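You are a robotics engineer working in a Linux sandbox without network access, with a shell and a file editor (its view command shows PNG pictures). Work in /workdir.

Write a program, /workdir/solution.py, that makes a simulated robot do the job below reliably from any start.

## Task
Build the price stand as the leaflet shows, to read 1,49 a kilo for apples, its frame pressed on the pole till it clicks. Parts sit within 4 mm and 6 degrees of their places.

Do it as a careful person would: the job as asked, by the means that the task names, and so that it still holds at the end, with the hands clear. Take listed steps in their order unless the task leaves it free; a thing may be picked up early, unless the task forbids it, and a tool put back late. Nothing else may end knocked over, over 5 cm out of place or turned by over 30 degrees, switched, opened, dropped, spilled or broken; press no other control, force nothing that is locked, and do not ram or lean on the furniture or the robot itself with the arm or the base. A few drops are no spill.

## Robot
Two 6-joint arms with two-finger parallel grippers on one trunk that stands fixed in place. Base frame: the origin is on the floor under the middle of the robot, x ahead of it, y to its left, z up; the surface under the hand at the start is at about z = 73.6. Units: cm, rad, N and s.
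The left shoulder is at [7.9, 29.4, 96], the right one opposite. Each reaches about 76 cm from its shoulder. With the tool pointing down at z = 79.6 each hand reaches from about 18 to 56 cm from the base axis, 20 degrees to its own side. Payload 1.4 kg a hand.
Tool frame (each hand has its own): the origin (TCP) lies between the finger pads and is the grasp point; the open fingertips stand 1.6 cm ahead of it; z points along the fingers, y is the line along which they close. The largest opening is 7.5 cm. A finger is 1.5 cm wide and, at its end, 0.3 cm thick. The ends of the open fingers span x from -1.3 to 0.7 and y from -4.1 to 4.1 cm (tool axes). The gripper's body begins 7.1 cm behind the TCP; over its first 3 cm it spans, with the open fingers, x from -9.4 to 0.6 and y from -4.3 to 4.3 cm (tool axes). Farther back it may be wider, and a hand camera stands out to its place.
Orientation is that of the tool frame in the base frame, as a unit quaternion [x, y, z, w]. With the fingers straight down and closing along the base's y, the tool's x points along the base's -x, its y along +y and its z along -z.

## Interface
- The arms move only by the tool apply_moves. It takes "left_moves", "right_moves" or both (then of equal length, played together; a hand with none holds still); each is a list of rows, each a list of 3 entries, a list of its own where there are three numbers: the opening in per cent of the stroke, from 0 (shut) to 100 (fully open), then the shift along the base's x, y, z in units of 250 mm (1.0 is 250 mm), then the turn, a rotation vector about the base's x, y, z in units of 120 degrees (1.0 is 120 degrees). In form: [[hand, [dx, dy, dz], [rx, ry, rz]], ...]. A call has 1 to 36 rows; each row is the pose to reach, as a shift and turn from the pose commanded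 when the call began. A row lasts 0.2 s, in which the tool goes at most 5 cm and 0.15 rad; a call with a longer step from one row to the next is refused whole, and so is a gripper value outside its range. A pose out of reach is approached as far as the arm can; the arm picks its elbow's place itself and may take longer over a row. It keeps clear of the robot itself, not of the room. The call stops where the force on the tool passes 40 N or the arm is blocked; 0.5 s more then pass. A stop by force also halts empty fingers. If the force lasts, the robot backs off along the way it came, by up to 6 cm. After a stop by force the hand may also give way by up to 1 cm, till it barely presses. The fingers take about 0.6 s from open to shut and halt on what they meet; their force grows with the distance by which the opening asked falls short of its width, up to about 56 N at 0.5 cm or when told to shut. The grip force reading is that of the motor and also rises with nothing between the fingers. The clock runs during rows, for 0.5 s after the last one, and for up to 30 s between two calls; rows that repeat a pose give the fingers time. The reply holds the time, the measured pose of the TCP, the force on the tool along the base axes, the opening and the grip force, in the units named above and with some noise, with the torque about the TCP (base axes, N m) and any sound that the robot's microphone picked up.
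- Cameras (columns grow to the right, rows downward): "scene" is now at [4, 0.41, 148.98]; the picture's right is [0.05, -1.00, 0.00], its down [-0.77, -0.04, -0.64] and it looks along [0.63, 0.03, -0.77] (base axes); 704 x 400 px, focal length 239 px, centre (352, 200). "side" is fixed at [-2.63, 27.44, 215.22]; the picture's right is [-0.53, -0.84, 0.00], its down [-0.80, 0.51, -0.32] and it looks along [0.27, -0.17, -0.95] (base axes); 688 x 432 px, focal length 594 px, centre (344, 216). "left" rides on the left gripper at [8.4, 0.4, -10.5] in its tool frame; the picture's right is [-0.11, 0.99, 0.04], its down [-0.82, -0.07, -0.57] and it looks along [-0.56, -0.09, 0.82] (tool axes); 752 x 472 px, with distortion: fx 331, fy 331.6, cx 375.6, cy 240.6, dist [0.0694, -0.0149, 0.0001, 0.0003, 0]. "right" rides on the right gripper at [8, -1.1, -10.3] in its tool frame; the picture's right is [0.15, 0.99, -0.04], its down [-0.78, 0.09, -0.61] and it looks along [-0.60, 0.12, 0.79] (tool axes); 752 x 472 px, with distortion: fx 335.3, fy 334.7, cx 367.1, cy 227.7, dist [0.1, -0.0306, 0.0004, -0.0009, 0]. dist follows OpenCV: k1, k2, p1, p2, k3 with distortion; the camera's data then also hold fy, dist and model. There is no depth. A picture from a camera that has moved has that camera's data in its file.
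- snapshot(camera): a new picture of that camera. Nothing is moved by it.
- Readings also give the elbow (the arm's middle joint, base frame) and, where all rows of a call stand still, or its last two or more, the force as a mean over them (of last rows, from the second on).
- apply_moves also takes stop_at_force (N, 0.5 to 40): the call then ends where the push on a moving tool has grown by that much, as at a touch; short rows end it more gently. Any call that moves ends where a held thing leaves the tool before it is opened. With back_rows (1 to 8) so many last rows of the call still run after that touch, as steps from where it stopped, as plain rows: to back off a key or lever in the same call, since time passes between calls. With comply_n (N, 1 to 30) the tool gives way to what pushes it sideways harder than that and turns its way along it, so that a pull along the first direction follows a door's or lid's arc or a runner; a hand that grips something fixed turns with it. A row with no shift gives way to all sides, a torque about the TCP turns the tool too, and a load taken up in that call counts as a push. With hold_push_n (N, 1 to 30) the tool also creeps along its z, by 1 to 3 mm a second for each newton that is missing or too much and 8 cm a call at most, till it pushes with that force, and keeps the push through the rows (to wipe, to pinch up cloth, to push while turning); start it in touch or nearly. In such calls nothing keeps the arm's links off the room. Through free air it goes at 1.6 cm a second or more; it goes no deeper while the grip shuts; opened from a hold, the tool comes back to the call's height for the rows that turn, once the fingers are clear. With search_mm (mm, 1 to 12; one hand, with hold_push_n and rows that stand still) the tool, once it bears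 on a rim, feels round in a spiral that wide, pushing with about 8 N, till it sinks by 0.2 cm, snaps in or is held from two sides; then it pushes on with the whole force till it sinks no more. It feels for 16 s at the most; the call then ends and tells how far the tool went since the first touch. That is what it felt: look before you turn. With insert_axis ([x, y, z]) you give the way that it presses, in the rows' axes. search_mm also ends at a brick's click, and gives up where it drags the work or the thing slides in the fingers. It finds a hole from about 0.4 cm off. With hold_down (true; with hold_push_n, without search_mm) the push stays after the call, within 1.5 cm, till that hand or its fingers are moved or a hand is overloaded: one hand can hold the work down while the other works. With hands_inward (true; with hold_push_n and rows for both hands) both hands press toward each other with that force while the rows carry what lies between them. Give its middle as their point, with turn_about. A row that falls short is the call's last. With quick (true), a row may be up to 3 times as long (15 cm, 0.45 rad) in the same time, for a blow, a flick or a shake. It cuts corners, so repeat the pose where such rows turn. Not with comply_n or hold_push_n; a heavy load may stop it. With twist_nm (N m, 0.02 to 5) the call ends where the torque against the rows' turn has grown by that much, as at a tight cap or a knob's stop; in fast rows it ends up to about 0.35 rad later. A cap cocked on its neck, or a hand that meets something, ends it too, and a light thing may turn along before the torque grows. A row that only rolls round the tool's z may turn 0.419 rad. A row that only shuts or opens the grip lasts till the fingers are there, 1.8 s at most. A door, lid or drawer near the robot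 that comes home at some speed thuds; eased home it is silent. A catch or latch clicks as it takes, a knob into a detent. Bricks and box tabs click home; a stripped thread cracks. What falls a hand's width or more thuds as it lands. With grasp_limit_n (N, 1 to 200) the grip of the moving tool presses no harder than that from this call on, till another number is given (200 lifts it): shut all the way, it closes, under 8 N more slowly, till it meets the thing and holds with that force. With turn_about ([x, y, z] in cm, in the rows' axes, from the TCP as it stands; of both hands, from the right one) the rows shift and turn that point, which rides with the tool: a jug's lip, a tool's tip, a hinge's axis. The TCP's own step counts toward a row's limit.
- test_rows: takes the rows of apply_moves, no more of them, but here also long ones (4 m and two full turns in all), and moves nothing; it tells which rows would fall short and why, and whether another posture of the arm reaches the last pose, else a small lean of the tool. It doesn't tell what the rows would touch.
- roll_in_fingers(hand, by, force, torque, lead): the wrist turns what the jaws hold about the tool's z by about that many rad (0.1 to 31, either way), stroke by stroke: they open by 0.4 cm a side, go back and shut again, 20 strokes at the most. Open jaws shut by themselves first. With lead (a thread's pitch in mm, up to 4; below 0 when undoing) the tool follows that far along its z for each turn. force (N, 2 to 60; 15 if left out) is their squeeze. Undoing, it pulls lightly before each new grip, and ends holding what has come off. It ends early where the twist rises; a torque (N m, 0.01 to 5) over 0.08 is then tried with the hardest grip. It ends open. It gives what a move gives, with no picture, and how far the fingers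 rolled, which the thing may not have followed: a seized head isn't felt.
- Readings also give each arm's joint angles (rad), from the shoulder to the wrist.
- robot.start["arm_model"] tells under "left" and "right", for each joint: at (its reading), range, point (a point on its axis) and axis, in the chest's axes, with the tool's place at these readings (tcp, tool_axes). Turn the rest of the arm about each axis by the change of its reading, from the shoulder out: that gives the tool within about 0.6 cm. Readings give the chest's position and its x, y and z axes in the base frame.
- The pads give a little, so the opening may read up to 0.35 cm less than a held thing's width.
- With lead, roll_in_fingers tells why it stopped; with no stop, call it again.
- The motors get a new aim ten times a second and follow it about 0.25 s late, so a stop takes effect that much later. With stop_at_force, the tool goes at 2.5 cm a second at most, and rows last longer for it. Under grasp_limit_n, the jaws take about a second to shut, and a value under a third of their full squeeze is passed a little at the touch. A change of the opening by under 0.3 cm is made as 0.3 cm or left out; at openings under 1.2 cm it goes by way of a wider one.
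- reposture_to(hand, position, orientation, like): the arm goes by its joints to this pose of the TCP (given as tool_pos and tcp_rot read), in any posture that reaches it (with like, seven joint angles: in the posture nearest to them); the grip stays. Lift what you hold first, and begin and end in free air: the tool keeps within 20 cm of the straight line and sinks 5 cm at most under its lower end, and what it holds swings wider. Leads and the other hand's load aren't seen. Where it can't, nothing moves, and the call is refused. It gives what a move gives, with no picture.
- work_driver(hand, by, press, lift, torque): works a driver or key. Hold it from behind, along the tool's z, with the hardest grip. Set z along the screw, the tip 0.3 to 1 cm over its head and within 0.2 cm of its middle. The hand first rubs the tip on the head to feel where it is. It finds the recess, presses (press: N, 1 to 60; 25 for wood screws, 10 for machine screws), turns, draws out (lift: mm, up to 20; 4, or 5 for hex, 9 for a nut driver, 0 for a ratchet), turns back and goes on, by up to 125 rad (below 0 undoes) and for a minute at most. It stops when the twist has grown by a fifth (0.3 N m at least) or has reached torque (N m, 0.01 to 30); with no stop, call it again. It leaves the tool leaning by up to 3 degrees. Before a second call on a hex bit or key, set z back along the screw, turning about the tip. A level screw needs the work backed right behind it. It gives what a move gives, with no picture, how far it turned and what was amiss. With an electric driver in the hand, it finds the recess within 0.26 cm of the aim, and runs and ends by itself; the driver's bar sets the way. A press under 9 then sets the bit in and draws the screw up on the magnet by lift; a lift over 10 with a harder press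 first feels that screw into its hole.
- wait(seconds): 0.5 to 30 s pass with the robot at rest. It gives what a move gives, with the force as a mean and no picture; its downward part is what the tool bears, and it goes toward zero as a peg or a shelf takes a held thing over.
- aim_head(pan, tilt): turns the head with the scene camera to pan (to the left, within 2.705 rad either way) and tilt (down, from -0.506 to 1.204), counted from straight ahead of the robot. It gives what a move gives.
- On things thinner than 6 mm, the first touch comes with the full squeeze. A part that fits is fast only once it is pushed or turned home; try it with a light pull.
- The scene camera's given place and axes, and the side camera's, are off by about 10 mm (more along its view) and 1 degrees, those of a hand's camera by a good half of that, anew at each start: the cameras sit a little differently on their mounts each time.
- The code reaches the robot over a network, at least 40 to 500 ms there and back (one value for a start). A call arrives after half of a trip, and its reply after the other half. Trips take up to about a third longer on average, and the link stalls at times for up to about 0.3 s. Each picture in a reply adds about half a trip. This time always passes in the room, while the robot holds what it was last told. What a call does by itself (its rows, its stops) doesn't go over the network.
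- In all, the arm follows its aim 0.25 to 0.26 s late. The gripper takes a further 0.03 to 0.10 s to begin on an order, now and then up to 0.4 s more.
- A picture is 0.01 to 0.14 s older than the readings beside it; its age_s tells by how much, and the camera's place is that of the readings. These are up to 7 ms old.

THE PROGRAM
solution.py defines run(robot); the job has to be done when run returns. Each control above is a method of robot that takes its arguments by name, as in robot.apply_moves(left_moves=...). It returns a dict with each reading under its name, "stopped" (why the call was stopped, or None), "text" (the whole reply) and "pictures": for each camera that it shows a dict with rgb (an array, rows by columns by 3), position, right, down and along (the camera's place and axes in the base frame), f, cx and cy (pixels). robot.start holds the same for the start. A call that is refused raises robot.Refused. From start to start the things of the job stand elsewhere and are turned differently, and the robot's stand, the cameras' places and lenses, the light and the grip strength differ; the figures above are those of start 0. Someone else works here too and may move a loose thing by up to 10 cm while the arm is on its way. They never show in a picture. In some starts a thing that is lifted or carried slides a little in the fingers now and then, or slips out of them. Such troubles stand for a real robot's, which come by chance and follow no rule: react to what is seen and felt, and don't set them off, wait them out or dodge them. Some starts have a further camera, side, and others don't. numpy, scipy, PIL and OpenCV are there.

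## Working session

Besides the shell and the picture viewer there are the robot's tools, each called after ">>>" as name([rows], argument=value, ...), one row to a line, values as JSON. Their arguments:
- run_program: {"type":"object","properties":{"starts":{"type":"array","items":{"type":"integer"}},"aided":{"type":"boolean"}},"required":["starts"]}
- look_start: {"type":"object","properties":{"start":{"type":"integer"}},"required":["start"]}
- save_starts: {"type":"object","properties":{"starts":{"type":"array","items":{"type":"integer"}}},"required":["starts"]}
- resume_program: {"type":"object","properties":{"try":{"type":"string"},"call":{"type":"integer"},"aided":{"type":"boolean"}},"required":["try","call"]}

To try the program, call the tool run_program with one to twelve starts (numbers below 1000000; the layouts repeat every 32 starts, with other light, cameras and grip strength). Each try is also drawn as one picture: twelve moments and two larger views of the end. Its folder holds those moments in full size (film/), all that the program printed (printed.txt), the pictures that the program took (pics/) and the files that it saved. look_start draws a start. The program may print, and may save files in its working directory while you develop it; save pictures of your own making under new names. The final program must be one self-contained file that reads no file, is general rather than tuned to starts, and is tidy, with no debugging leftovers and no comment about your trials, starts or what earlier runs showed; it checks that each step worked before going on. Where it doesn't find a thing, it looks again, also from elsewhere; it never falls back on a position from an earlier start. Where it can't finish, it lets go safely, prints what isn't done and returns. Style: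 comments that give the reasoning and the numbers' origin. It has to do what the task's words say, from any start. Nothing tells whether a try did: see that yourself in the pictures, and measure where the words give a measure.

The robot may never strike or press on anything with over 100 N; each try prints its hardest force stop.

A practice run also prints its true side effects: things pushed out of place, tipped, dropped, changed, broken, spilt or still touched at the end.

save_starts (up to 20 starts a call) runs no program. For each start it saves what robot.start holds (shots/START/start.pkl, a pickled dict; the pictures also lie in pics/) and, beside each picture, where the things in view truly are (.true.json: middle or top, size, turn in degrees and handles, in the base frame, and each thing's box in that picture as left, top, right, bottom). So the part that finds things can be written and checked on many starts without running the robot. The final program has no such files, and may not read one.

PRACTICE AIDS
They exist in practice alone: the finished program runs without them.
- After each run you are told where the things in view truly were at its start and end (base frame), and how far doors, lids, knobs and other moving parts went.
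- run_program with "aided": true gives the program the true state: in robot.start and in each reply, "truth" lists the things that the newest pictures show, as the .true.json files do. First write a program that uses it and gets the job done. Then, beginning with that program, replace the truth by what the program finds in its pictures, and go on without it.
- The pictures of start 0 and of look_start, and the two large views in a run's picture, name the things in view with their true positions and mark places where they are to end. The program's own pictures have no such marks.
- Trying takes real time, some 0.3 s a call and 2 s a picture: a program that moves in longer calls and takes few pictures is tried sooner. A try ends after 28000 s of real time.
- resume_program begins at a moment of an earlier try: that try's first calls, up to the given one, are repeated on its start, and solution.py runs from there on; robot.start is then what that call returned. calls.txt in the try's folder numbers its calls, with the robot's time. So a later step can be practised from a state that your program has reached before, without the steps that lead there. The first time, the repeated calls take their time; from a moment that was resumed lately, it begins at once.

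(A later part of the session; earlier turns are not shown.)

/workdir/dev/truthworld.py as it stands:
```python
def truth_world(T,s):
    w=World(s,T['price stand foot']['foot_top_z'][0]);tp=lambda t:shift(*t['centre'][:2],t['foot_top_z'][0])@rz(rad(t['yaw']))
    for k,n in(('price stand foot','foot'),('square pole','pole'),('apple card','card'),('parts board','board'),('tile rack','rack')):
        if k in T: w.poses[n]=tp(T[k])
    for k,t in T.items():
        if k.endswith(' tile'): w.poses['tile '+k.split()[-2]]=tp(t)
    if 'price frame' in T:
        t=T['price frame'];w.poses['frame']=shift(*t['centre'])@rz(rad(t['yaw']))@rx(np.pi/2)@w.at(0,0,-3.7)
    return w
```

>>> run_program(starts=[812,813,814,815,816,817,818,819,820,821,822,823])

```text
start 812: the program ran to its end; ended at 844 s after 308 calls; force stops 0; side effects: none; picture: runs/082_start812/film.png
truly, at the start (base frame, cm): price stand foot middle [45.6, -2.8, 75.2], turned -3.0 degrees; square pole middle [51.3, 16.9, 78.9], turned -84.0 degrees; figure one tile middle [52.9, -36.3, 77.5], turned -79.0 degrees; figure four tile middle [60.9, -34.7, 77.5], turned -79.0 degrees; figure nine tile middle [50.1, -21.9, 77.5], turned -79.0 degrees; kilo tile middle [58.4, -20.3, 77.5], turned -79.0 degrees; apple card middle [56.1, 31.4, 80.9], turned -91.0 degrees; price frame middle [65.5, 22.9, 74.7], turned 92.0 degrees; parts board middle [51.5, 28.4, 75.3], turned -91.0 degrees; figure seven tile middle [51.5, -29.1, 77.5], turned -79.0 degrees; tile rack middle [55.6, -28.3, 75.0], turned -79.0 degrees
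truly, at the end (base frame, cm): price stand foot middle [34.8, -5.3, 75.2], turned 45.0 degrees; square pole middle [34.8, -5.3, 78.7], turned -135.0 degrees; figure one tile middle [29.5, -0.7, 87.3], turned -45.0 degrees; figure four tile middle [32.8, -4.0, 87.3], turned -45.0 degrees; figure nine tile middle [36.1, -7.3, 87.3], turned -45.0 degrees; kilo tile middle [39.4, -10.6, 87.3], turned -45.0 degrees; apple card middle [35.1, -5.0, 90.7], turned -45.0 degrees; price frame middle [34.8, -5.3, 85.3], turned -45.0 degrees; figure seven tile middle [51.5, -29.1, 77.5], turned -79.0 degrees; parts board middle [51.5, 28.4, 75.3], turned -91.0 degrees
The price stand is built.

start 813: the program ran to its end; ended at 739 s after 315 calls; force stops 0; side effects: none; picture: runs/082_start813/film.png
truly, at the start (base frame, cm): price stand foot middle [52.5, -2.8, 75.9], turned 2.0 degrees; square pole middle [46.6, 19.5, 79.7], turned 174.0 degrees; figure one tile middle [43.1, -31.7, 78.3], turned -88.0 degrees; figure four tile middle [51.0, -31.3, 78.3], turned -88.0 degrees; figure nine tile middle [42.2, -16.9, 78.3], turned -88.0 degrees; kilo tile middle [50.7, -16.6, 78.3], turned -88.0 degrees; apple card middle [50.4, 34.4, 81.7], turned -87.0 degrees; price frame middle [35.5, 31.6, 76.1], turned -41.0 degrees; figure seven tile middle [42.5, -24.3, 78.3], turned -88.0 degrees; tile rack middle [46.8, -24.1, 75.7], turned -88.0 degrees; figure six tile middle [51.0, -24.0, 78.3], turned -88.0 degrees; parts board middle [46.0, 31.1, 76.0], turned -87.0 degrees
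truly, at the end (base frame, cm): price stand foot middle [31.4, -0.2, 75.9], turned 66.0 degrees; square pole middle [31.5, -0.2, 79.5], turned 156.0 degrees; figure one tile middle [24.8, 2.2, 88.1], turned -24.0 degrees; figure four tile middle [29.1, 0.3, 88.1], turned -24.0 degrees; figure nine tile middle [33.3, -1.6, 88.1], turned -24.0 degrees; kilo tile middle [37.6, -3.6, 88.1], turned -24.0 degrees; apple card middle [31.6, 0.0, 91.6], turned -24.0 degrees; price frame middle [31.5, -0.2, 86.1], turned -24.0 degrees; figure seven tile middle [42.7, -24.3, 78.3], turned -88.0 degrees; parts board middle [46.0, 31.1, 76.0], turned -87.0 degrees
The price stand is built.

start 814: the program ran to its end; ended at 858 s after 304 calls; force stops 0; side effects: none; picture: runs/082_start814/film.png
truly, at the start (base frame, cm): price stand foot middle [37.5, 8.7, 75.4], turned 4.0 degrees; square pole middle [42.3, 21.1, 79.2], turned 92.0 degrees; figure one tile middle [37.6, -22.8, 77.8], turned -72.0 degrees; figure four tile middle [45.2, -20.3, 77.8], turned -72.0 degrees; figure nine tile middle [32.9, -8.8, 77.8], turned -72.0 degrees; kilo tile middle [40.9, -6.2, 77.8], turned -72.0 degrees; apple card middle [44.3, 36.2, 81.2], turned -82.0 degrees; price frame middle [31.9, 31.1, 75.4], turned 103.0 degrees; figure seven tile middle [35.1, -15.8, 77.8], turned -72.0 degrees; figure six tile middle [43.2, -13.2, 77.8], turned -72.0 degrees; tile rack middle [39.1, -14.5, 75.2], turned -72.0 degrees; parts board middle [40.8, 32.6, 75.5], turned -82.0 degrees; leaflet middle [64.6, 17.9, 87.0], turned -91.0 degrees
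truly, at the end (base frame, cm): price stand foot middle [27.0, 6.5, 75.4], turned -84.0 degrees; square pole middle [27.0, 6.5, 79.0], turned -173.0 degrees; figure one tile middle [25.7, 13.5, 87.6], turned -83.0 degrees; figure four tile middle [26.2, 8.8, 87.6], turned -83.0 degrees; figure nine tile middle [26.8, 4.2, 87.6], turned -83.0 degrees; kilo tile middle [27.4, -0.6, 87.6], turned -83.0 degrees; apple card middle [27.4, 6.5, 91.1], turned -83.0 degrees; price frame middle [27.0, 6.5, 85.6], turned -83.0 degrees; parts board middle [40.8, 32.6, 75.5], turned -82.0 degrees
The price stand is built.

start 815: the program ran to its end; ended at 842 s after 328 calls; force stops 0; side effects: none; picture: runs/082_start815/film.png
truly, at the start (base frame, cm): price stand foot middle [35.7, 9.7, 76.0], turned -6.0 degrees; square pole middle [45.5, 22.0, 79.6], turned 160.0 degrees; figure one tile middle [51.9, -15.6, 78.2], turned 68.0 degrees; figure four tile middle [46.6, -28.6, 78.2], turned -112.0 degrees; figure nine tile middle [44.9, -12.8, 78.2], turned -112.0 degrees; kilo tile middle [39.7, -25.8, 78.2], turned 68.0 degrees; apple card middle [55.8, 32.2, 81.4], turned -118.0 degrees; price frame middle [40.8, 34.8, 76.1], turned -19.0 degrees; figure seven tile middle [42.3, -19.3, 78.2], turned -112.0 degrees; figure six tile middle [49.2, -22.1, 78.2], turned -112.0 degrees; tile rack middle [45.8, -20.7, 75.8], turned -112.0 degrees; parts board middle [50.6, 31.7, 76.1], turned -118.0 degrees
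truly, at the end (base frame, cm): price stand foot middle [32.8, -1.7, 76.0], turned -113.0 degrees; square pole middle [32.8, -1.7, 79.4], turned 157.0 degrees; figure one tile middle [26.5, 0.4, 87.5], turned -23.0 degrees; figure four tile middle [30.6, -1.3, 87.5], turned -23.0 degrees; figure nine tile middle [34.6, -3.1, 87.5], turned -23.0 degrees; kilo tile middle [38.7, -4.9, 87.5], turned -23.0 degrees; apple card middle [33.0, -1.4, 90.8], turned -23.0 degrees; price frame middle [32.8, -1.7, 85.6], turned -23.0 degrees; parts board middle [50.7, 31.7, 76.1], turned -118.0 degrees
The price stand is built.

start 816: the program ran to its end; ended at 370 s after 136 calls; force stops 0; side effects: none; picture: runs/082_start816/film.png
truly, at the start (base frame, cm): price stand foot middle [44.6, 1.5, 75.5], turned -135.0 degrees; square pole middle [44.4, 16.5, 79.5], turned -99.0 degrees; figure one tile middle [37.8, -29.1, 78.0], turned -127.0 degrees; figure four tile middle [44.5, -34.2, 78.0], turned -127.0 degrees; figure nine tile middle [47.0, -16.5, 78.0], turned -127.0 degrees; kilo tile middle [54.1, -21.9, 78.0], turned -127.0 degrees; apple card middle [50.3, 31.6, 81.7], turned -94.0 degrees; price frame middle [57.7, 24.5, 75.0], turned 87.0 degrees; figure seven tile middle [42.3, -22.8, 78.0], turned -127.0 degrees; parts board middle [45.2, 28.7, 75.6], turned -94.0 degrees; tile rack middle [45.9, -25.4, 75.3], turned -127.0 degrees; figure six tile middle [49.4, -28.1, 78.0], turned -127.0 degrees
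truly, at the end (base frame, cm): price stand foot middle [30.9, -3.1, 75.5], turned -136.0 degrees; square pole middle [30.9, -3.1, 79.3], turned -136.0 degrees; figure one tile middle [37.8, -29.1, 78.0], turned -127.0 degrees; figure four tile middle [44.5, -34.2, 78.0], turned -127.0 degrees; figure nine tile middle [47.0, -16.5, 78.0], turned -127.0 degrees; kilo tile middle [54.1, -21.9, 78.0], turned -127.0 degrees; apple card middle [50.3, 31.6, 81.7], turned -94.0 degrees; price frame middle [59.4, 30.4, 75.0], turned 87.0 degrees; parts board middle [45.2, 28.7, 75.6], turned -94.0 degrees; figure six tile middle [49.4, -28.1, 78.0], turned -127.0 degrees; figure seven tile middle [42.3, -22.8, 78.0], turned -127.0 degrees; tile rack middle [45.9, -25.4, 75.3], turned -127.0 degrees
Trouble with the frame: the frame can't be seen where expected
Trouble with the frame: the frame can't be seen where expected
Trouble with the frame: the frame can't be seen where expected
Trouble with the frame: the frame can't be seen where expected
Trouble with the frame: the frame can't be seen where expected
Trouble with the frame: the frame can't be seen where expected
Trouble with the frame: the frame can't be seen where expected
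Trouble with the frame: the frame can't be seen where expected
Trouble with the frame: the frame can't be seen where expected
Not done: frame, tile one, tile four, tile nine, tile kilo, card, check

start 817: the program ran to its end; ended at 975 s after 403 calls; force stops 0; side effects: none; picture: runs/082_start817/film.png
truly, at the start (base frame, cm): price stand foot middle [45.1, 5.5, 75.8], turned -105.0 degrees; square pole middle [57.1, 21.4, 79.5], turned 1.0 degrees; figure one tile middle [39.4, -24.4, 78.1], turned -64.0 degrees; figure four tile middle [46.6, -20.9, 78.1], turned -64.0 degrees; figure nine tile middle [33.1, -11.3, 78.1], turned -64.0 degrees; kilo tile middle [40.4, -7.8, 78.1], turned -64.0 degrees; apple card middle [63.0, 35.3, 81.5], turned -96.0 degrees; price frame middle [48.0, 32.5, 75.9], turned -120.0 degrees; figure six tile middle [43.5, -14.4, 78.1], turned -64.0 degrees; figure seven tile middle [36.2, -17.8, 78.1], turned -64.0 degrees; tile rack middle [40.0, -16.0, 75.6], turned -64.0 degrees; parts board middle [58.2, 32.7, 75.9], turned -96.0 degrees
truly, at the end (base frame, cm): price stand foot middle [31.1, 5.0, 75.8], turned 174.0 degrees; square pole middle [31.1, 4.9, 79.3], turned -96.0 degrees; figure one tile middle [24.2, 5.1, 87.8], turned -6.0 degrees; figure four tile middle [28.8, 4.7, 87.8], turned -6.0 degrees; figure nine tile middle [33.3, 4.2, 87.8], turned -6.0 degrees; kilo tile middle [37.9, 3.7, 87.8], turned -6.0 degrees; apple card middle [31.2, 5.3, 91.2], turned -6.0 degrees; price frame middle [31.1, 4.9, 85.8], turned -6.0 degrees; figure seven tile middle [36.3, -17.8, 78.1], turned -64.0 degrees
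The price stand is built.

start 818: the program ran to its end; ended at 757 s after 310 calls; force stops 0; side effects: none; picture: runs/082_start818/film.png
truly, at the start (base frame, cm): price stand foot middle [29.0, 11.5, 75.3], turned 178.0 degrees; square pole middle [42.1, 28.2, 79.1], turned -163.0 degrees; figure one tile middle [40.6, -20.8, 77.7], turned -108.0 degrees; figure four tile middle [48.4, -23.4, 77.7], turned -108.0 degrees; figure nine tile middle [45.2, -6.6, 77.7], turned -108.0 degrees; kilo tile middle [53.4, -9.3, 77.7], turned -108.0 degrees; apple card middle [40.8, 43.7, 81.2], turned -68.0 degrees; price frame middle [29.5, 33.3, 75.4], turned -80.0 degrees; figure seven tile middle [42.9, -13.7, 77.7], turned -108.0 degrees; tile rack middle [47.0, -15.1, 75.1], turned -108.0 degrees; figure six tile middle [51.0, -16.4, 77.7], turned -108.0 degrees; parts board middle [37.6, 39.1, 75.4], turned -68.0 degrees; leaflet middle [65.7, 16.6, 86.9], turned -79.0 degrees
truly, at the end (base frame, cm): price stand foot middle [27.0, 2.9, 75.3], turned 95.0 degrees; square pole middle [27.0, 2.9, 78.9], turned -84.0 degrees; figure one tile middle [25.7, 9.9, 87.6], turned -83.0 degrees; figure four tile middle [26.2, 5.3, 87.6], turned -83.0 degrees; figure nine tile middle [26.8, 0.5, 87.6], turned -83.0 degrees; kilo tile middle [27.3, -4.2, 87.6], turned -83.0 degrees; apple card middle [27.5, 2.9, 91.1], turned -83.0 degrees; price frame middle [27.0, 2.9, 85.6], turned -83.0 degrees; parts board middle [37.7, 39.1, 75.4], turned -68.0 degrees
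The price stand is built.

start 819: the program ran to its end; ended at 766 s after 309 calls; force stops 0; side effects: none; picture: runs/082_start819/film.png
truly, at the start (base frame, cm): price stand foot middle [57.9, -0.6, 75.7], turned 98.0 degrees; square pole middle [57.8, 22.5, 79.1], turned -64.0 degrees; figure one tile middle [40.2, -26.2, 77.8], turned -120.0 degrees; figure four tile middle [46.6, -29.9, 77.8], turned -120.0 degrees; figure nine tile middle [46.8, -14.6, 77.8], turned -119.0 degrees; kilo tile middle [53.3, -18.3, 77.8], turned -120.0 degrees; apple card middle [53.4, 32.9, 80.9], turned -70.0 degrees; price frame middle [38.9, 12.9, 75.2], turned -138.0 degrees; figure seven tile middle [43.5, -20.4, 77.8], turned -120.0 degrees; tile rack middle [46.6, -22.2, 75.5], turned -120.0 degrees; figure six tile middle [49.9, -24.1, 77.8], turned -120.0 degrees; parts board middle [53.6, 28.8, 75.8], turned -61.0 degrees
truly, at the end (base frame, cm): price stand foot middle [31.4, -8.6, 75.7], turned 135.0 degrees; square pole middle [31.4, -8.6, 78.9], turned 45.0 degrees; figure one tile middle [26.6, -4.4, 86.7], turned -45.0 degrees; figure four tile middle [29.5, -7.4, 86.7], turned -45.0 degrees; figure nine tile middle [32.5, -10.4, 86.7], turned -45.0 degrees; kilo tile middle [35.5, -13.5, 86.7], turned -45.0 degrees; apple card middle [31.6, -8.4, 89.8], turned -45.0 degrees; price frame middle [31.4, -8.6, 84.8], turned -45.0 degrees
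The price stand is built.

start 820: the program ran to its end; ended at 943 s after 361 calls; force stops 0; side effects: none; picture: runs/082_start820/film.png
truly, at the start (base frame, cm): price stand foot middle [46.8, 7.9, 76.0], turned -95.0 degrees; square pole middle [47.9, 30.2, 79.9], turned 152.0 degrees; figure one tile middle [45.4, -26.5, 78.4], turned -82.0 degrees; figure four tile middle [53.6, -25.4, 78.4], turned -82.0 degrees; figure nine tile middle [43.4, -11.4, 78.4], turned -82.0 degrees; kilo tile middle [51.8, -10.2, 78.4], turned -82.0 degrees; apple card middle [59.3, 38.0, 81.9], turned -122.0 degrees; price frame middle [42.2, 46.3, 75.9], turned 18.0 degrees; figure seven tile middle [44.4, -18.9, 78.4], turned -82.0 degrees; parts board middle [53.6, 37.8, 76.1], turned -122.0 degrees; tile rack middle [48.5, -18.4, 75.7], turned -82.0 degrees; figure six tile middle [52.8, -17.8, 78.4], turned -82.0 degrees
truly, at the end (base frame, cm): price stand foot middle [29.1, -3.6, 76.0], turned 174.0 degrees; square pole middle [29.1, -3.6, 79.7], turned 85.0 degrees; figure one tile middle [21.8, -3.6, 88.6], turned -5.0 degrees; figure four tile middle [26.6, -3.9, 88.6], turned -5.0 degrees; figure nine tile middle [31.4, -4.4, 88.6], turned -5.0 degrees; kilo tile middle [36.3, -4.9, 88.6], turned -5.0 degrees; apple card middle [29.2, -3.4, 92.1], turned -5.0 degrees; price frame middle [29.1, -3.6, 86.5], turned -5.0 degrees; parts board middle [53.6, 37.8, 76.1], turned -122.0 degrees
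Trouble with the foot: the foot can't be seen where expected
The price stand is built.

start 821: the program ran to its end; ended at 794 s after 301 calls; force stops 0; side effects: none; picture: runs/082_start821/film.png
truly, at the start (base frame, cm): price stand foot middle [38.3, -8.1, 76.1], turned -3.0 degrees; square pole middle [57.7, 3.0, 79.8], turned 89.0 degrees; figure one tile middle [43.2, -32.5, 78.4], turned -137.0 degrees; figure four tile middle [48.7, -38.4, 78.4], turned -137.0 degrees; figure nine tile middle [53.9, -22.5, 78.4], turned -137.0 degrees; kilo tile middle [59.4, -28.5, 78.4], turned -137.0 degrees; apple card middle [63.9, 16.9, 81.8], turned -97.0 degrees; price frame middle [49.3, 27.5, 76.1], turned 32.0 degrees; parts board middle [59.0, 14.4, 76.2], turned -97.0 degrees; figure seven tile middle [48.5, -27.5, 78.4], turned -137.0 degrees; figure six tile middle [54.1, -33.5, 78.4], turned -137.0 degrees; tile rack middle [51.4, -30.6, 75.8], turned -137.0 degrees
truly, at the end (base frame, cm): price stand foot middle [31.4, -0.9, 76.1], turned 5.0 degrees; square pole middle [31.4, -1.0, 79.6], turned -175.0 degrees; figure one tile middle [30.3, 6.0, 88.1], turned -85.0 degrees; figure four tile middle [30.7, 1.4, 88.1], turned -85.0 degrees; figure nine tile middle [31.1, -3.3, 88.1], turned -85.0 degrees; kilo tile middle [31.4, -7.9, 88.1], turned -85.0 degrees; apple card middle [31.7, -0.9, 91.5], turned -85.0 degrees; price frame middle [31.4, -1.0, 86.1], turned -85.0 degrees; figure seven tile middle [48.5, -27.5, 78.4], turned -137.0 degrees; figure six tile middle [54.0, -33.4, 78.4], turned -137.0 degrees; tile rack middle [51.3, -30.5, 75.8], turned -137.0 degrees
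The price stand is built.

start 822: the program ran to its end; ended at 755 s after 315 calls; force stops 0; side effects: none; picture: runs/082_start822/film.png
truly, at the start (base frame, cm): price stand foot middle [40.2, 7.6, 76.2], turned 143.0 degrees; square pole middle [42.2, 29.1, 80.2], turned -162.0 degrees; figure one tile middle [39.3, -23.5, 78.7], turned -115.0 degrees; figure four tile middle [47.1, -27.1, 78.7], turned -115.0 degrees; figure nine tile middle [45.5, -9.3, 78.7], turned -115.0 degrees; kilo tile middle [53.6, -13.0, 78.7], turned -115.0 degrees; apple card middle [43.6, 45.2, 82.3], turned -77.0 degrees; price frame middle [32.1, 34.7, 76.6], turned -159.0 degrees; figure seven tile middle [42.3, -16.3, 78.7], turned -115.0 degrees; tile rack middle [46.3, -18.2, 76.0], turned -115.0 degrees; figure six tile middle [50.3, -20.0, 78.7], turned -115.0 degrees; parts board middle [39.6, 41.0, 76.3], turned -77.0 degrees; leaflet middle [68.0, 10.2, 87.7], turned -86.0 degrees
truly, at the end (base frame, cm): price stand foot middle [27.0, 0.2, 76.2], turned 94.0 degrees; square pole middle [27.0, 0.2, 80.0], turned -176.0 degrees; figure one tile middle [25.9, 7.5, 89.0], turned -86.0 degrees; figure four tile middle [26.2, 2.6, 89.0], turned -86.0 degrees; figure nine tile middle [26.6, -2.3, 89.0], turned -86.0 degrees; kilo tile middle [27.0, -7.3, 89.0], turned -86.0 degrees; apple card middle [27.2, 0.1, 92.6], turned -86.0 degrees; price frame middle [27.0, 0.2, 86.9], turned -86.0 degrees; parts board middle [40.1, 41.0, 76.3], turned -77.0 degrees
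The price stand is built.

start 823: the program ran to its end; ended at 767 s after 315 calls; force stops 0; side effects: none; picture: runs/082_start823/film.png
truly, at the start (base frame, cm): price stand foot middle [35.7, 6.3, 75.5], turned -176.0 degrees; square pole middle [45.3, 34.9, 79.1], turned 45.0 degrees; figure one tile middle [50.0, -6.4, 77.7], turned -96.0 degrees; figure four tile middle [57.5, -7.2, 77.7], turned -96.0 degrees; figure nine tile middle [51.5, 7.5, 77.7], turned -96.0 degrees; kilo tile middle [59.0, 6.7, 77.7], turned -96.0 degrees; apple card middle [39.8, 47.1, 81.0], turned -51.0 degrees; price frame middle [34.5, 30.0, 75.5], turned 69.0 degrees; parts board middle [38.4, 43.5, 75.6], turned -51.0 degrees; figure seven tile middle [50.8, 0.5, 77.7], turned -96.0 degrees; tile rack middle [54.5, 0.1, 75.3], turned -96.0 degrees; figure six tile middle [58.3, -0.3, 77.7], turned -96.0 degrees; leaflet middle [72.5, 21.5, 87.2], turned -81.0 degrees
truly, at the end (base frame, cm): price stand foot middle [35.7, 6.3, 75.5], turned -176.0 degrees; square pole middle [35.7, 6.3, 78.9], turned 6.0 degrees; figure one tile middle [34.6, 12.9, 87.0], turned -84.0 degrees; figure four tile middle [35.0, 8.5, 87.0], turned -84.0 degrees; figure nine tile middle [35.5, 4.1, 87.0], turned -84.0 degrees; kilo tile middle [35.9, -0.4, 87.0], turned -84.0 degrees; apple card middle [36.1, 6.3, 90.3], turned -84.0 degrees; price frame middle [35.7, 6.3, 85.1], turned -84.0 degrees; parts board middle [38.4, 43.5, 75.6], turned -51.0 degrees
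The price stand is built.
```

View /workdir/runs/082_start816/film.png

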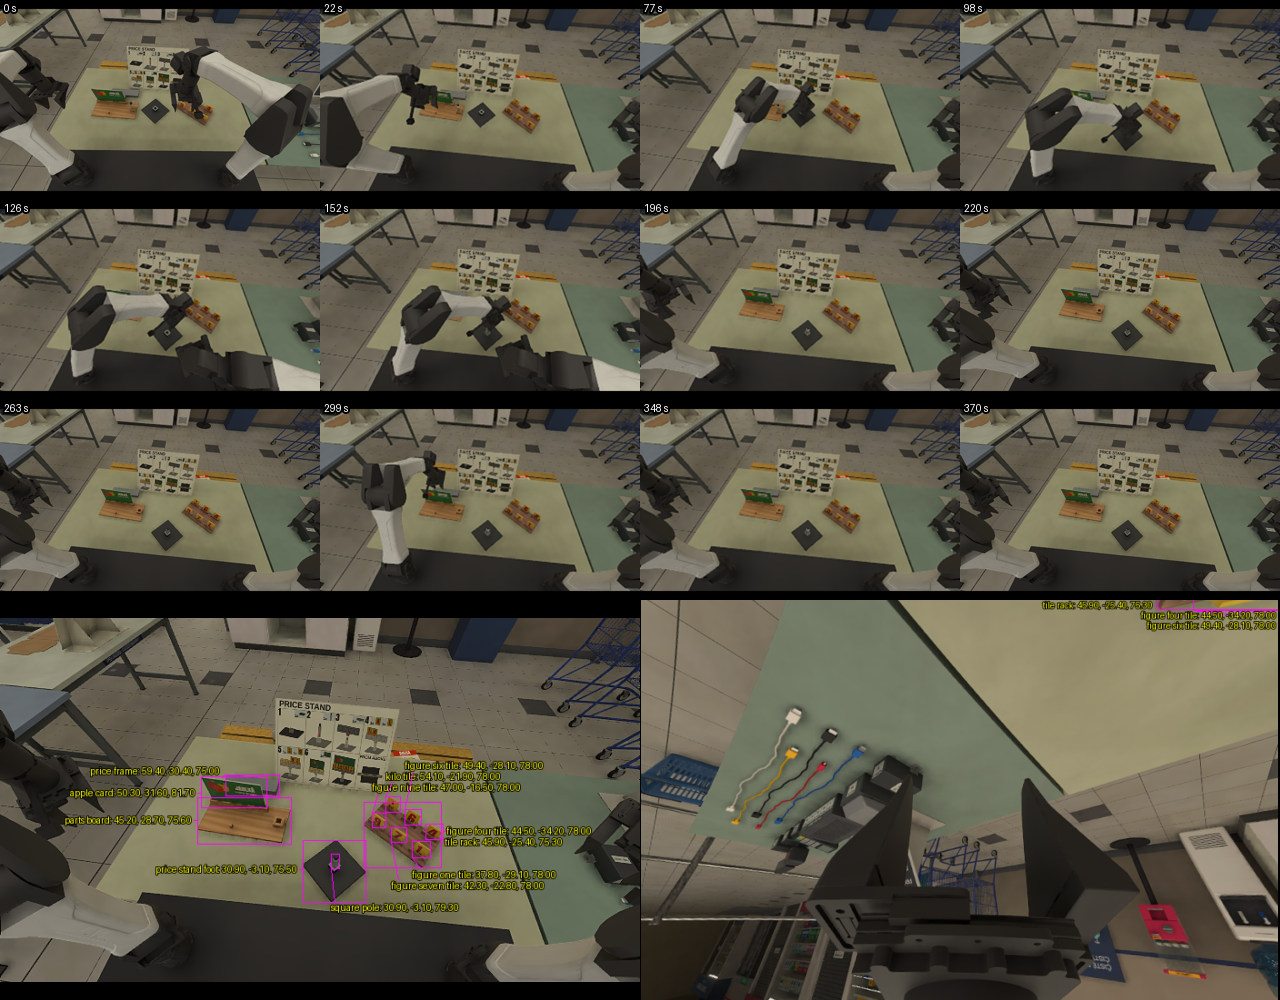

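```bash
cd /workdir; cut -c1-110 runs/082_start816/calls.txt | sed -n 60,140p; ls runs/082_start816/pics | tr '\n' ' ' | sed 's/[0-9]*_[a-z]*\.json//g'; cat dev/ks2.py; cat dev/harness.py dev/quiet.py
```

```text
60 163.3 s snapshot
61 167.8 s apply_moves
62 169.0 s apply_moves
63 169.8 s apply_moves
64 171.0 s apply_moves
65 171.8 s apply_moves
66 174.2 s apply_moves
67 174.3 s snapshot
68 174.4 s snapshot
69 181.9 s apply_moves
70 187.3 s apply_moves
71 187.4 s snapshot
72 196.4 s apply_moves
73 197.5 s aim_head
74 197.5 s snapshot
75 206.6 s apply_moves
76 206.7 s snapshot
77 209.7 s apply_moves
78 209.8 s snapshot
79 212.9 s apply_moves
80 218.4 s apply_moves
81 219.5 s aim_head
82 219.5 s snapshot
83 228.3 s apply_moves
84 228.3 s snapshot
85 231.3 s apply_moves
86 231.4 s snapshot
87 234.6 s apply_moves
88 239.8 s apply_moves
89 240.9 s aim_head
90 241.0 s snapshot
91 249.9 s apply_moves
92 250.0 s snapshot
93 253.0 s apply_moves
94 253.0 s snapshot
95 256.2 s apply_moves
96 261.5 s apply_moves
97 262.6 s aim_head
98 262.6 s snapshot
99 271.3 s apply_moves
100 271.4 s snapshot
101 274.4 s apply_moves
102 274.5 s snapshot
103 277.6 s apply_moves
104 282.9 s apply_moves
105 284.0 s aim_head
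106 284.1 s snapshot
107 292.7 s apply_moves
108 292.8 s snapshot
109 296.0 s apply_moves
110 296.1 s snapshot
111 299.3 s apply_moves
112 304.6 s apply_moves
113 305.6 s aim_head
114 305.7 s snapshot
115 314.8 s apply_moves
116 314.9 s snapshot
117 317.9 s apply_moves
118 318.0 s snapshot
119 321.1 s apply_moves
120 326.5 s apply_moves
121 327.5 s aim_head
122 327.6 s snapshot
123 336.7 s apply_moves
124 336.8 s snapshot
125 339.7 s apply_moves
126 339.8 s snapshot
127 342.9 s apply_moves
128 348.2 s apply_moves
129 349.3 s aim_head
130 349.3 s snapshot
131 358.1 s apply_moves
132 358.1 s snapshot
133 361.1 s apply_moves
134 361.1 s snapshot
135 364.4 s apply_moves
136 369.7 s apply_moves
 000_left.png  000_right.png  000_scene.png  000_side.png  004_left.png  005_right.png  007_scene.png  010_left.png  013_right.png  017_left.png  020_left.png  023_left.png  032_left.png  034_left.png  043_left.png  046_left.png  048_left.png  051_left.png  057_left.png  061_left.png  062_right.png  064_left.png  065_right.png  076_left.png  077_right.png  085_left.png  086_right.png  090_left.png  094_scene.png  096_left.png  099_left.png  103_scene.png  105_left.png  108_left.png  112_scene.png  114_left.png  116_left.png  121_scene.png  123_left.png  125_left.png  130_scene.png  132_left.png  134_left.png  139_scene.png  141_left.png  143_left.png  148_scene.png  150_left.png  152_left.png  157_scene.png  159_left.png  161_left.png # ks2.py height run:from-to[:filter] ... : sheet of the debug drawings
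import sys,glob,cv2,numpy as np
exec(open('/workdir/dev/bundle.py').read())
h=int(sys.argv[1]);ims=[]
for a in sys.argv[2:]:
    run,rg,*flt=a.split(':');r,s=run.split('/');d=f'/workdir/runs/{r}_start{s}';lo,hi=map(int,(rg.split('-')*2)[:2])
    for f in sorted(glob.glob(f'{d}/k*.jpg')):
        b=f.split('/')[-1][1:-4]
        if lo<=int(b[:3])<=hi and (not flt or (b[3]=='s')==(flt[0]=='s')):
            im=cv2.imread(f)[...,::-1];k=min(h/im.shape[0],1.5*h/im.shape[1],1.5);im=cv2.resize(im,None,fx=k,fy=k,interpolation=cv2.INTER_AREA).copy()
            cv2.putText(im,s+':'+b,(2,14),0,.5,(255,0,255),2);ims.append(im)
sheet(ims,'/workdir/pics/m.png',1800)
import json,re,pickle,os,time,glob,traceback
np.set_printoptions(precision=2,suppress=True,linewidth=200)
exec(open('/workdir/dev/bundle.py').read())
exec(open('/workdir/dev/truthworld.py').read())
class Proxy:
    def __init__(s,r,n=0): s.r=r;s.n=n;s.start=r.start;s.Refused=r.Refused;s.truth={t['name']:t for t in r.start.get('truth',[])};s.verbose=False
    def __getattr__(s,k):
        f=getattr(s.r,k)
        def call(**kw):
            s.n+=1
            try: rep=s.rep=f(**kw)
            except s.Refused as e: print(f'   [{s.n}] {k}: NOTE refused',e);s.n-=1;raise
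            for t in rep.get('truth') or []: s.truth[t['name']]=t
            t=rep.get('text','')
            odd=[l for l in t.split('\n') if l and not re.match(r"(left|right)(_\w+|_mean force|_joint angles| joints allow a turn about the tool's z of):|chest |head pan|t:|truth|taken|stops so far",l)]
            if rep.get('stopped') or odd: print(f'   [{s.n}] {k}: NOTE',odd)
            for side in ('left','right'):
                if rep.get(side+'_joint angles',[1]*7)[3]<0.3: print(f'   [{s.n}] {k}: NOTE elbow',side,rep[side+'_joint angles'][3])
            return rep
        return call
def deg(x): return np.r_[x[:3],np.degrees(x[3:])]
_look=Rig.look
def look(self,arms,names,focus=(),**kw):
    before={n:self.place(n) for n in names};e0={a.side:a.tool for a in arms};d=[round(float(a.doubt),2) for a in arms];t=time.time();self.last=None
    with open('looks.pkl','ab') as fh: pickle.dump((self.robot.n,dumps(self),[a.side for a in arms],names,focus,kw),fh)
    try: r=_look(self,arms,names,focus,**kw)
    finally:
        f=self.last
        if f is not None:
            print(f' look[{self.robot.n}] {"+".join(a.side[0] for a in arms)} doubt{d} {time.time()-t:.1f}s S{self.shares}',' '.join(f'{n.split()[-1]}:'+'/'.join(f'{f.quality(n,v)[0]:.2f}' for v in f.views) for n in names),
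              *[f'd{a.side[0]}{deg(twist(inv(e0[a.side])@a.tool))}' for a in arms],*[f'd_{n}{deg(twist(inv(before[n])@self.place(n)))}' for n in focus])
            for v in f.views: cv2.imwrite(f'k{self.robot.n:03d}{v[0]}.jpg',draw(f,v,2,True)[...,::-1],[1,88])
    return r
Rig.look=look
import sys,types
_m=sys.modules['sol']=types.ModuleType('sol')
for _k,_v in list(globals().items()):
    if isinstance(_v,type) and _v.__module__==__name__: _v.__module__='sol';setattr(_m,_k,_v)
def dumps(g):
    r,last,sh=g.robot,getattr(g,'last',None),g.world.shapes;g.robot=g.left.robot=g.right.robot=g.last=g.world.shapes=None
    vs=[a.view for a in g.arms];g.left.view=g.right.view=None
    b=pickle.dumps((r.n,g.__dict__));g.left.view,g.right.view=vs;g.robot=g.left.robot=g.right.robot=r;g.last=last;g.world.shapes=sh
    return b
def save(g,tag):
    open(f'state_{tag}.pkl','wb').write(dumps(g));print(f'== checkpoint {tag} at call {g.robot.n}')
def load(cls,robot,path):
    n,d=pickle.loads(open(path,'rb').read() if isinstance(path,str) else path);g=cls.__new__(cls);g.__dict__=d
    g.robot=g.left.robot=g.right.robot=Proxy(robot,n);g.world.shapes=World(g.world.scale,0).shapes
    g.left.other,g.right.other=g.right,g.left;g.__dict__.setdefault("reserve",0)
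    for a in g.arms:
        for k,v in dict(sightings=[],foot=np.eye(4),usual=np.eye(4),offsets=np.zeros(6)).items(): a.__dict__.setdefault(k,v)
    for k,(p,s,seat) in g.world.rests.items():
        for S in (ON_TABLE,ENTERED,SEATED,LYING,STANDING):
            if tuple(s)==S: g.world.rests[k]=(p,S,seat)
    return g
def resume(robot,run,n):
    "state as it was before the look that began after call n"
    fh=open(glob.glob(f'/workdir/runs/{run}*')[0]+'/looks.pkl','rb')
    while True:
        r=pickle.load(fh)
        if r[0]==n: break
    g=load(Job,robot,r[1]);return g,[getattr(g,s) for s in r[2]],r[3],r[4]
_follow=Arm.follow
def follow(self,path,*a):
    q0=self.q.copy();lag=self.lag.copy();r=_follow(self,path,*a)
    with open('moves.pkl','ab') as fh: pickle.dump((self.robot.n,self.side,q0,np.array(path),self.q.copy(),self.aim.copy(),lag,self.held),fh)
    d=deg(twist(inv(forward(self.side,path[-1]))@forward(self.side,self.q)))
    print(f'   mv[{self.robot.n}] {self.side[0]} {sys._getframe(1).f_code.co_name} {apart(forward(self.side,q0),forward(self.side,path[-1]))[0]:.1f} miss',(forward(self.side,self.q)-forward(self.side,path[-1]))[:3,3],'q',np.round(1000*(self.q-path[-1])).astype(int),'F',self.robot.rep[self.side+'_ft_force'],*(['w%.2f'%self.width] if len(path)==1 else []))
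    return r
Arm.follow=follow
def states(run):
    fh=open(glob.glob(f'/workdir/runs/{run}*')[0]+'/looks.pkl','rb');out={}
    while True:
        try: r=pickle.load(fh)
        except EOFError: return out
        out[r[0]]=r
class Nobody:
    Refused=Exception;start={}
def offline(run,n=None):
    S=states(run);g=load(Job,Nobody(),S[max(k for k in S if n is None or k<=n)][1])
    for a in g.arms: a.__dict__.setdefault('load',0)
    return g

def moves(run):
    fh=open(glob.glob(f'/workdir/runs/{run}*')[0]+'/moves.pkl','rb');out=[]
    while True:
        try: out.append(pickle.load(fh))
        except EOFError: return out

def checkpoint(robot,pattern):
    for path in glob.glob(f'/workdir/runs/{pattern}'):
        g=load(Job,robot,path)
        if all(np.abs(a.motors(robot.start)-a.q).max()<0.012 for a in g.arms):
            print(path)
            for a in g.arms: a.reset(robot.start)
            return g

def note(self,*a):
    if a[0]=="mark": return save(self,a[1].split()[-1])
    if len(a)==4 and np.shape(a[1])==(4,4): print('    cand',a[0],a[1][:3,3],'yaw %.0f up %.2f col %.2f edge %.2f'%(np.degrees(yaw_of(a[1])),a[1][2,2],a[2],a[3]))
    else: print(*[deg(x) if np.shape(x)==(6,) else np.round(x,2) if not isinstance(x,str) else x for x in a])
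    if a[0]=='=====': save(self,'before_'+a[1].split()[-1]);print('time %.0f'%(time.time()-T0))
T0=time.time()
Survey.note=note
_seek=Survey.seek
def seek(self,views,v,name,*a):
    t=time.time();r=_seek(self,views,v,name,*a);print(f' seek[{self.robot.n}]',name,v,r,'%.1fs'%(time.time()-t),self.world.rests.get(name,[0])[0])
    if name in('tile 6',) or len(views)==1 and (v!='scene' or 'tile one' in self.world.poses):
        f=self.scene([n for n in self.world.poses if not self.holder(n)],views);f.match(2)
        for k in views: cv2.imwrite(f'k{self.robot.n:03d}s{k[0]}.jpg',draw(f,k,2,True)[...,::-1],[1,88])
    return r
Survey.seek=seek
_figure=Survey.figure
def figure(self,views,v,name):
    r=_figure(self,views,v,name);print(' figure',name,v,r);return r
Survey.figure=figure
def run(robot):
    g=Job(Proxy(robot));g.build();save(g,'end');print('time %.0f'%(time.time()-T0),'calls',g.robot.n)
_run=run
def run(robot):
    out=sys.stdout
    with open('log.txt','w',buffering=1) as sys.stdout:
        try: _run(robot)
        except BaseException: traceback.print_exc(file=sys.stdout);print('CRASH',traceback.format_exc()[-300:],file=out)
    sys.stdout=out
```

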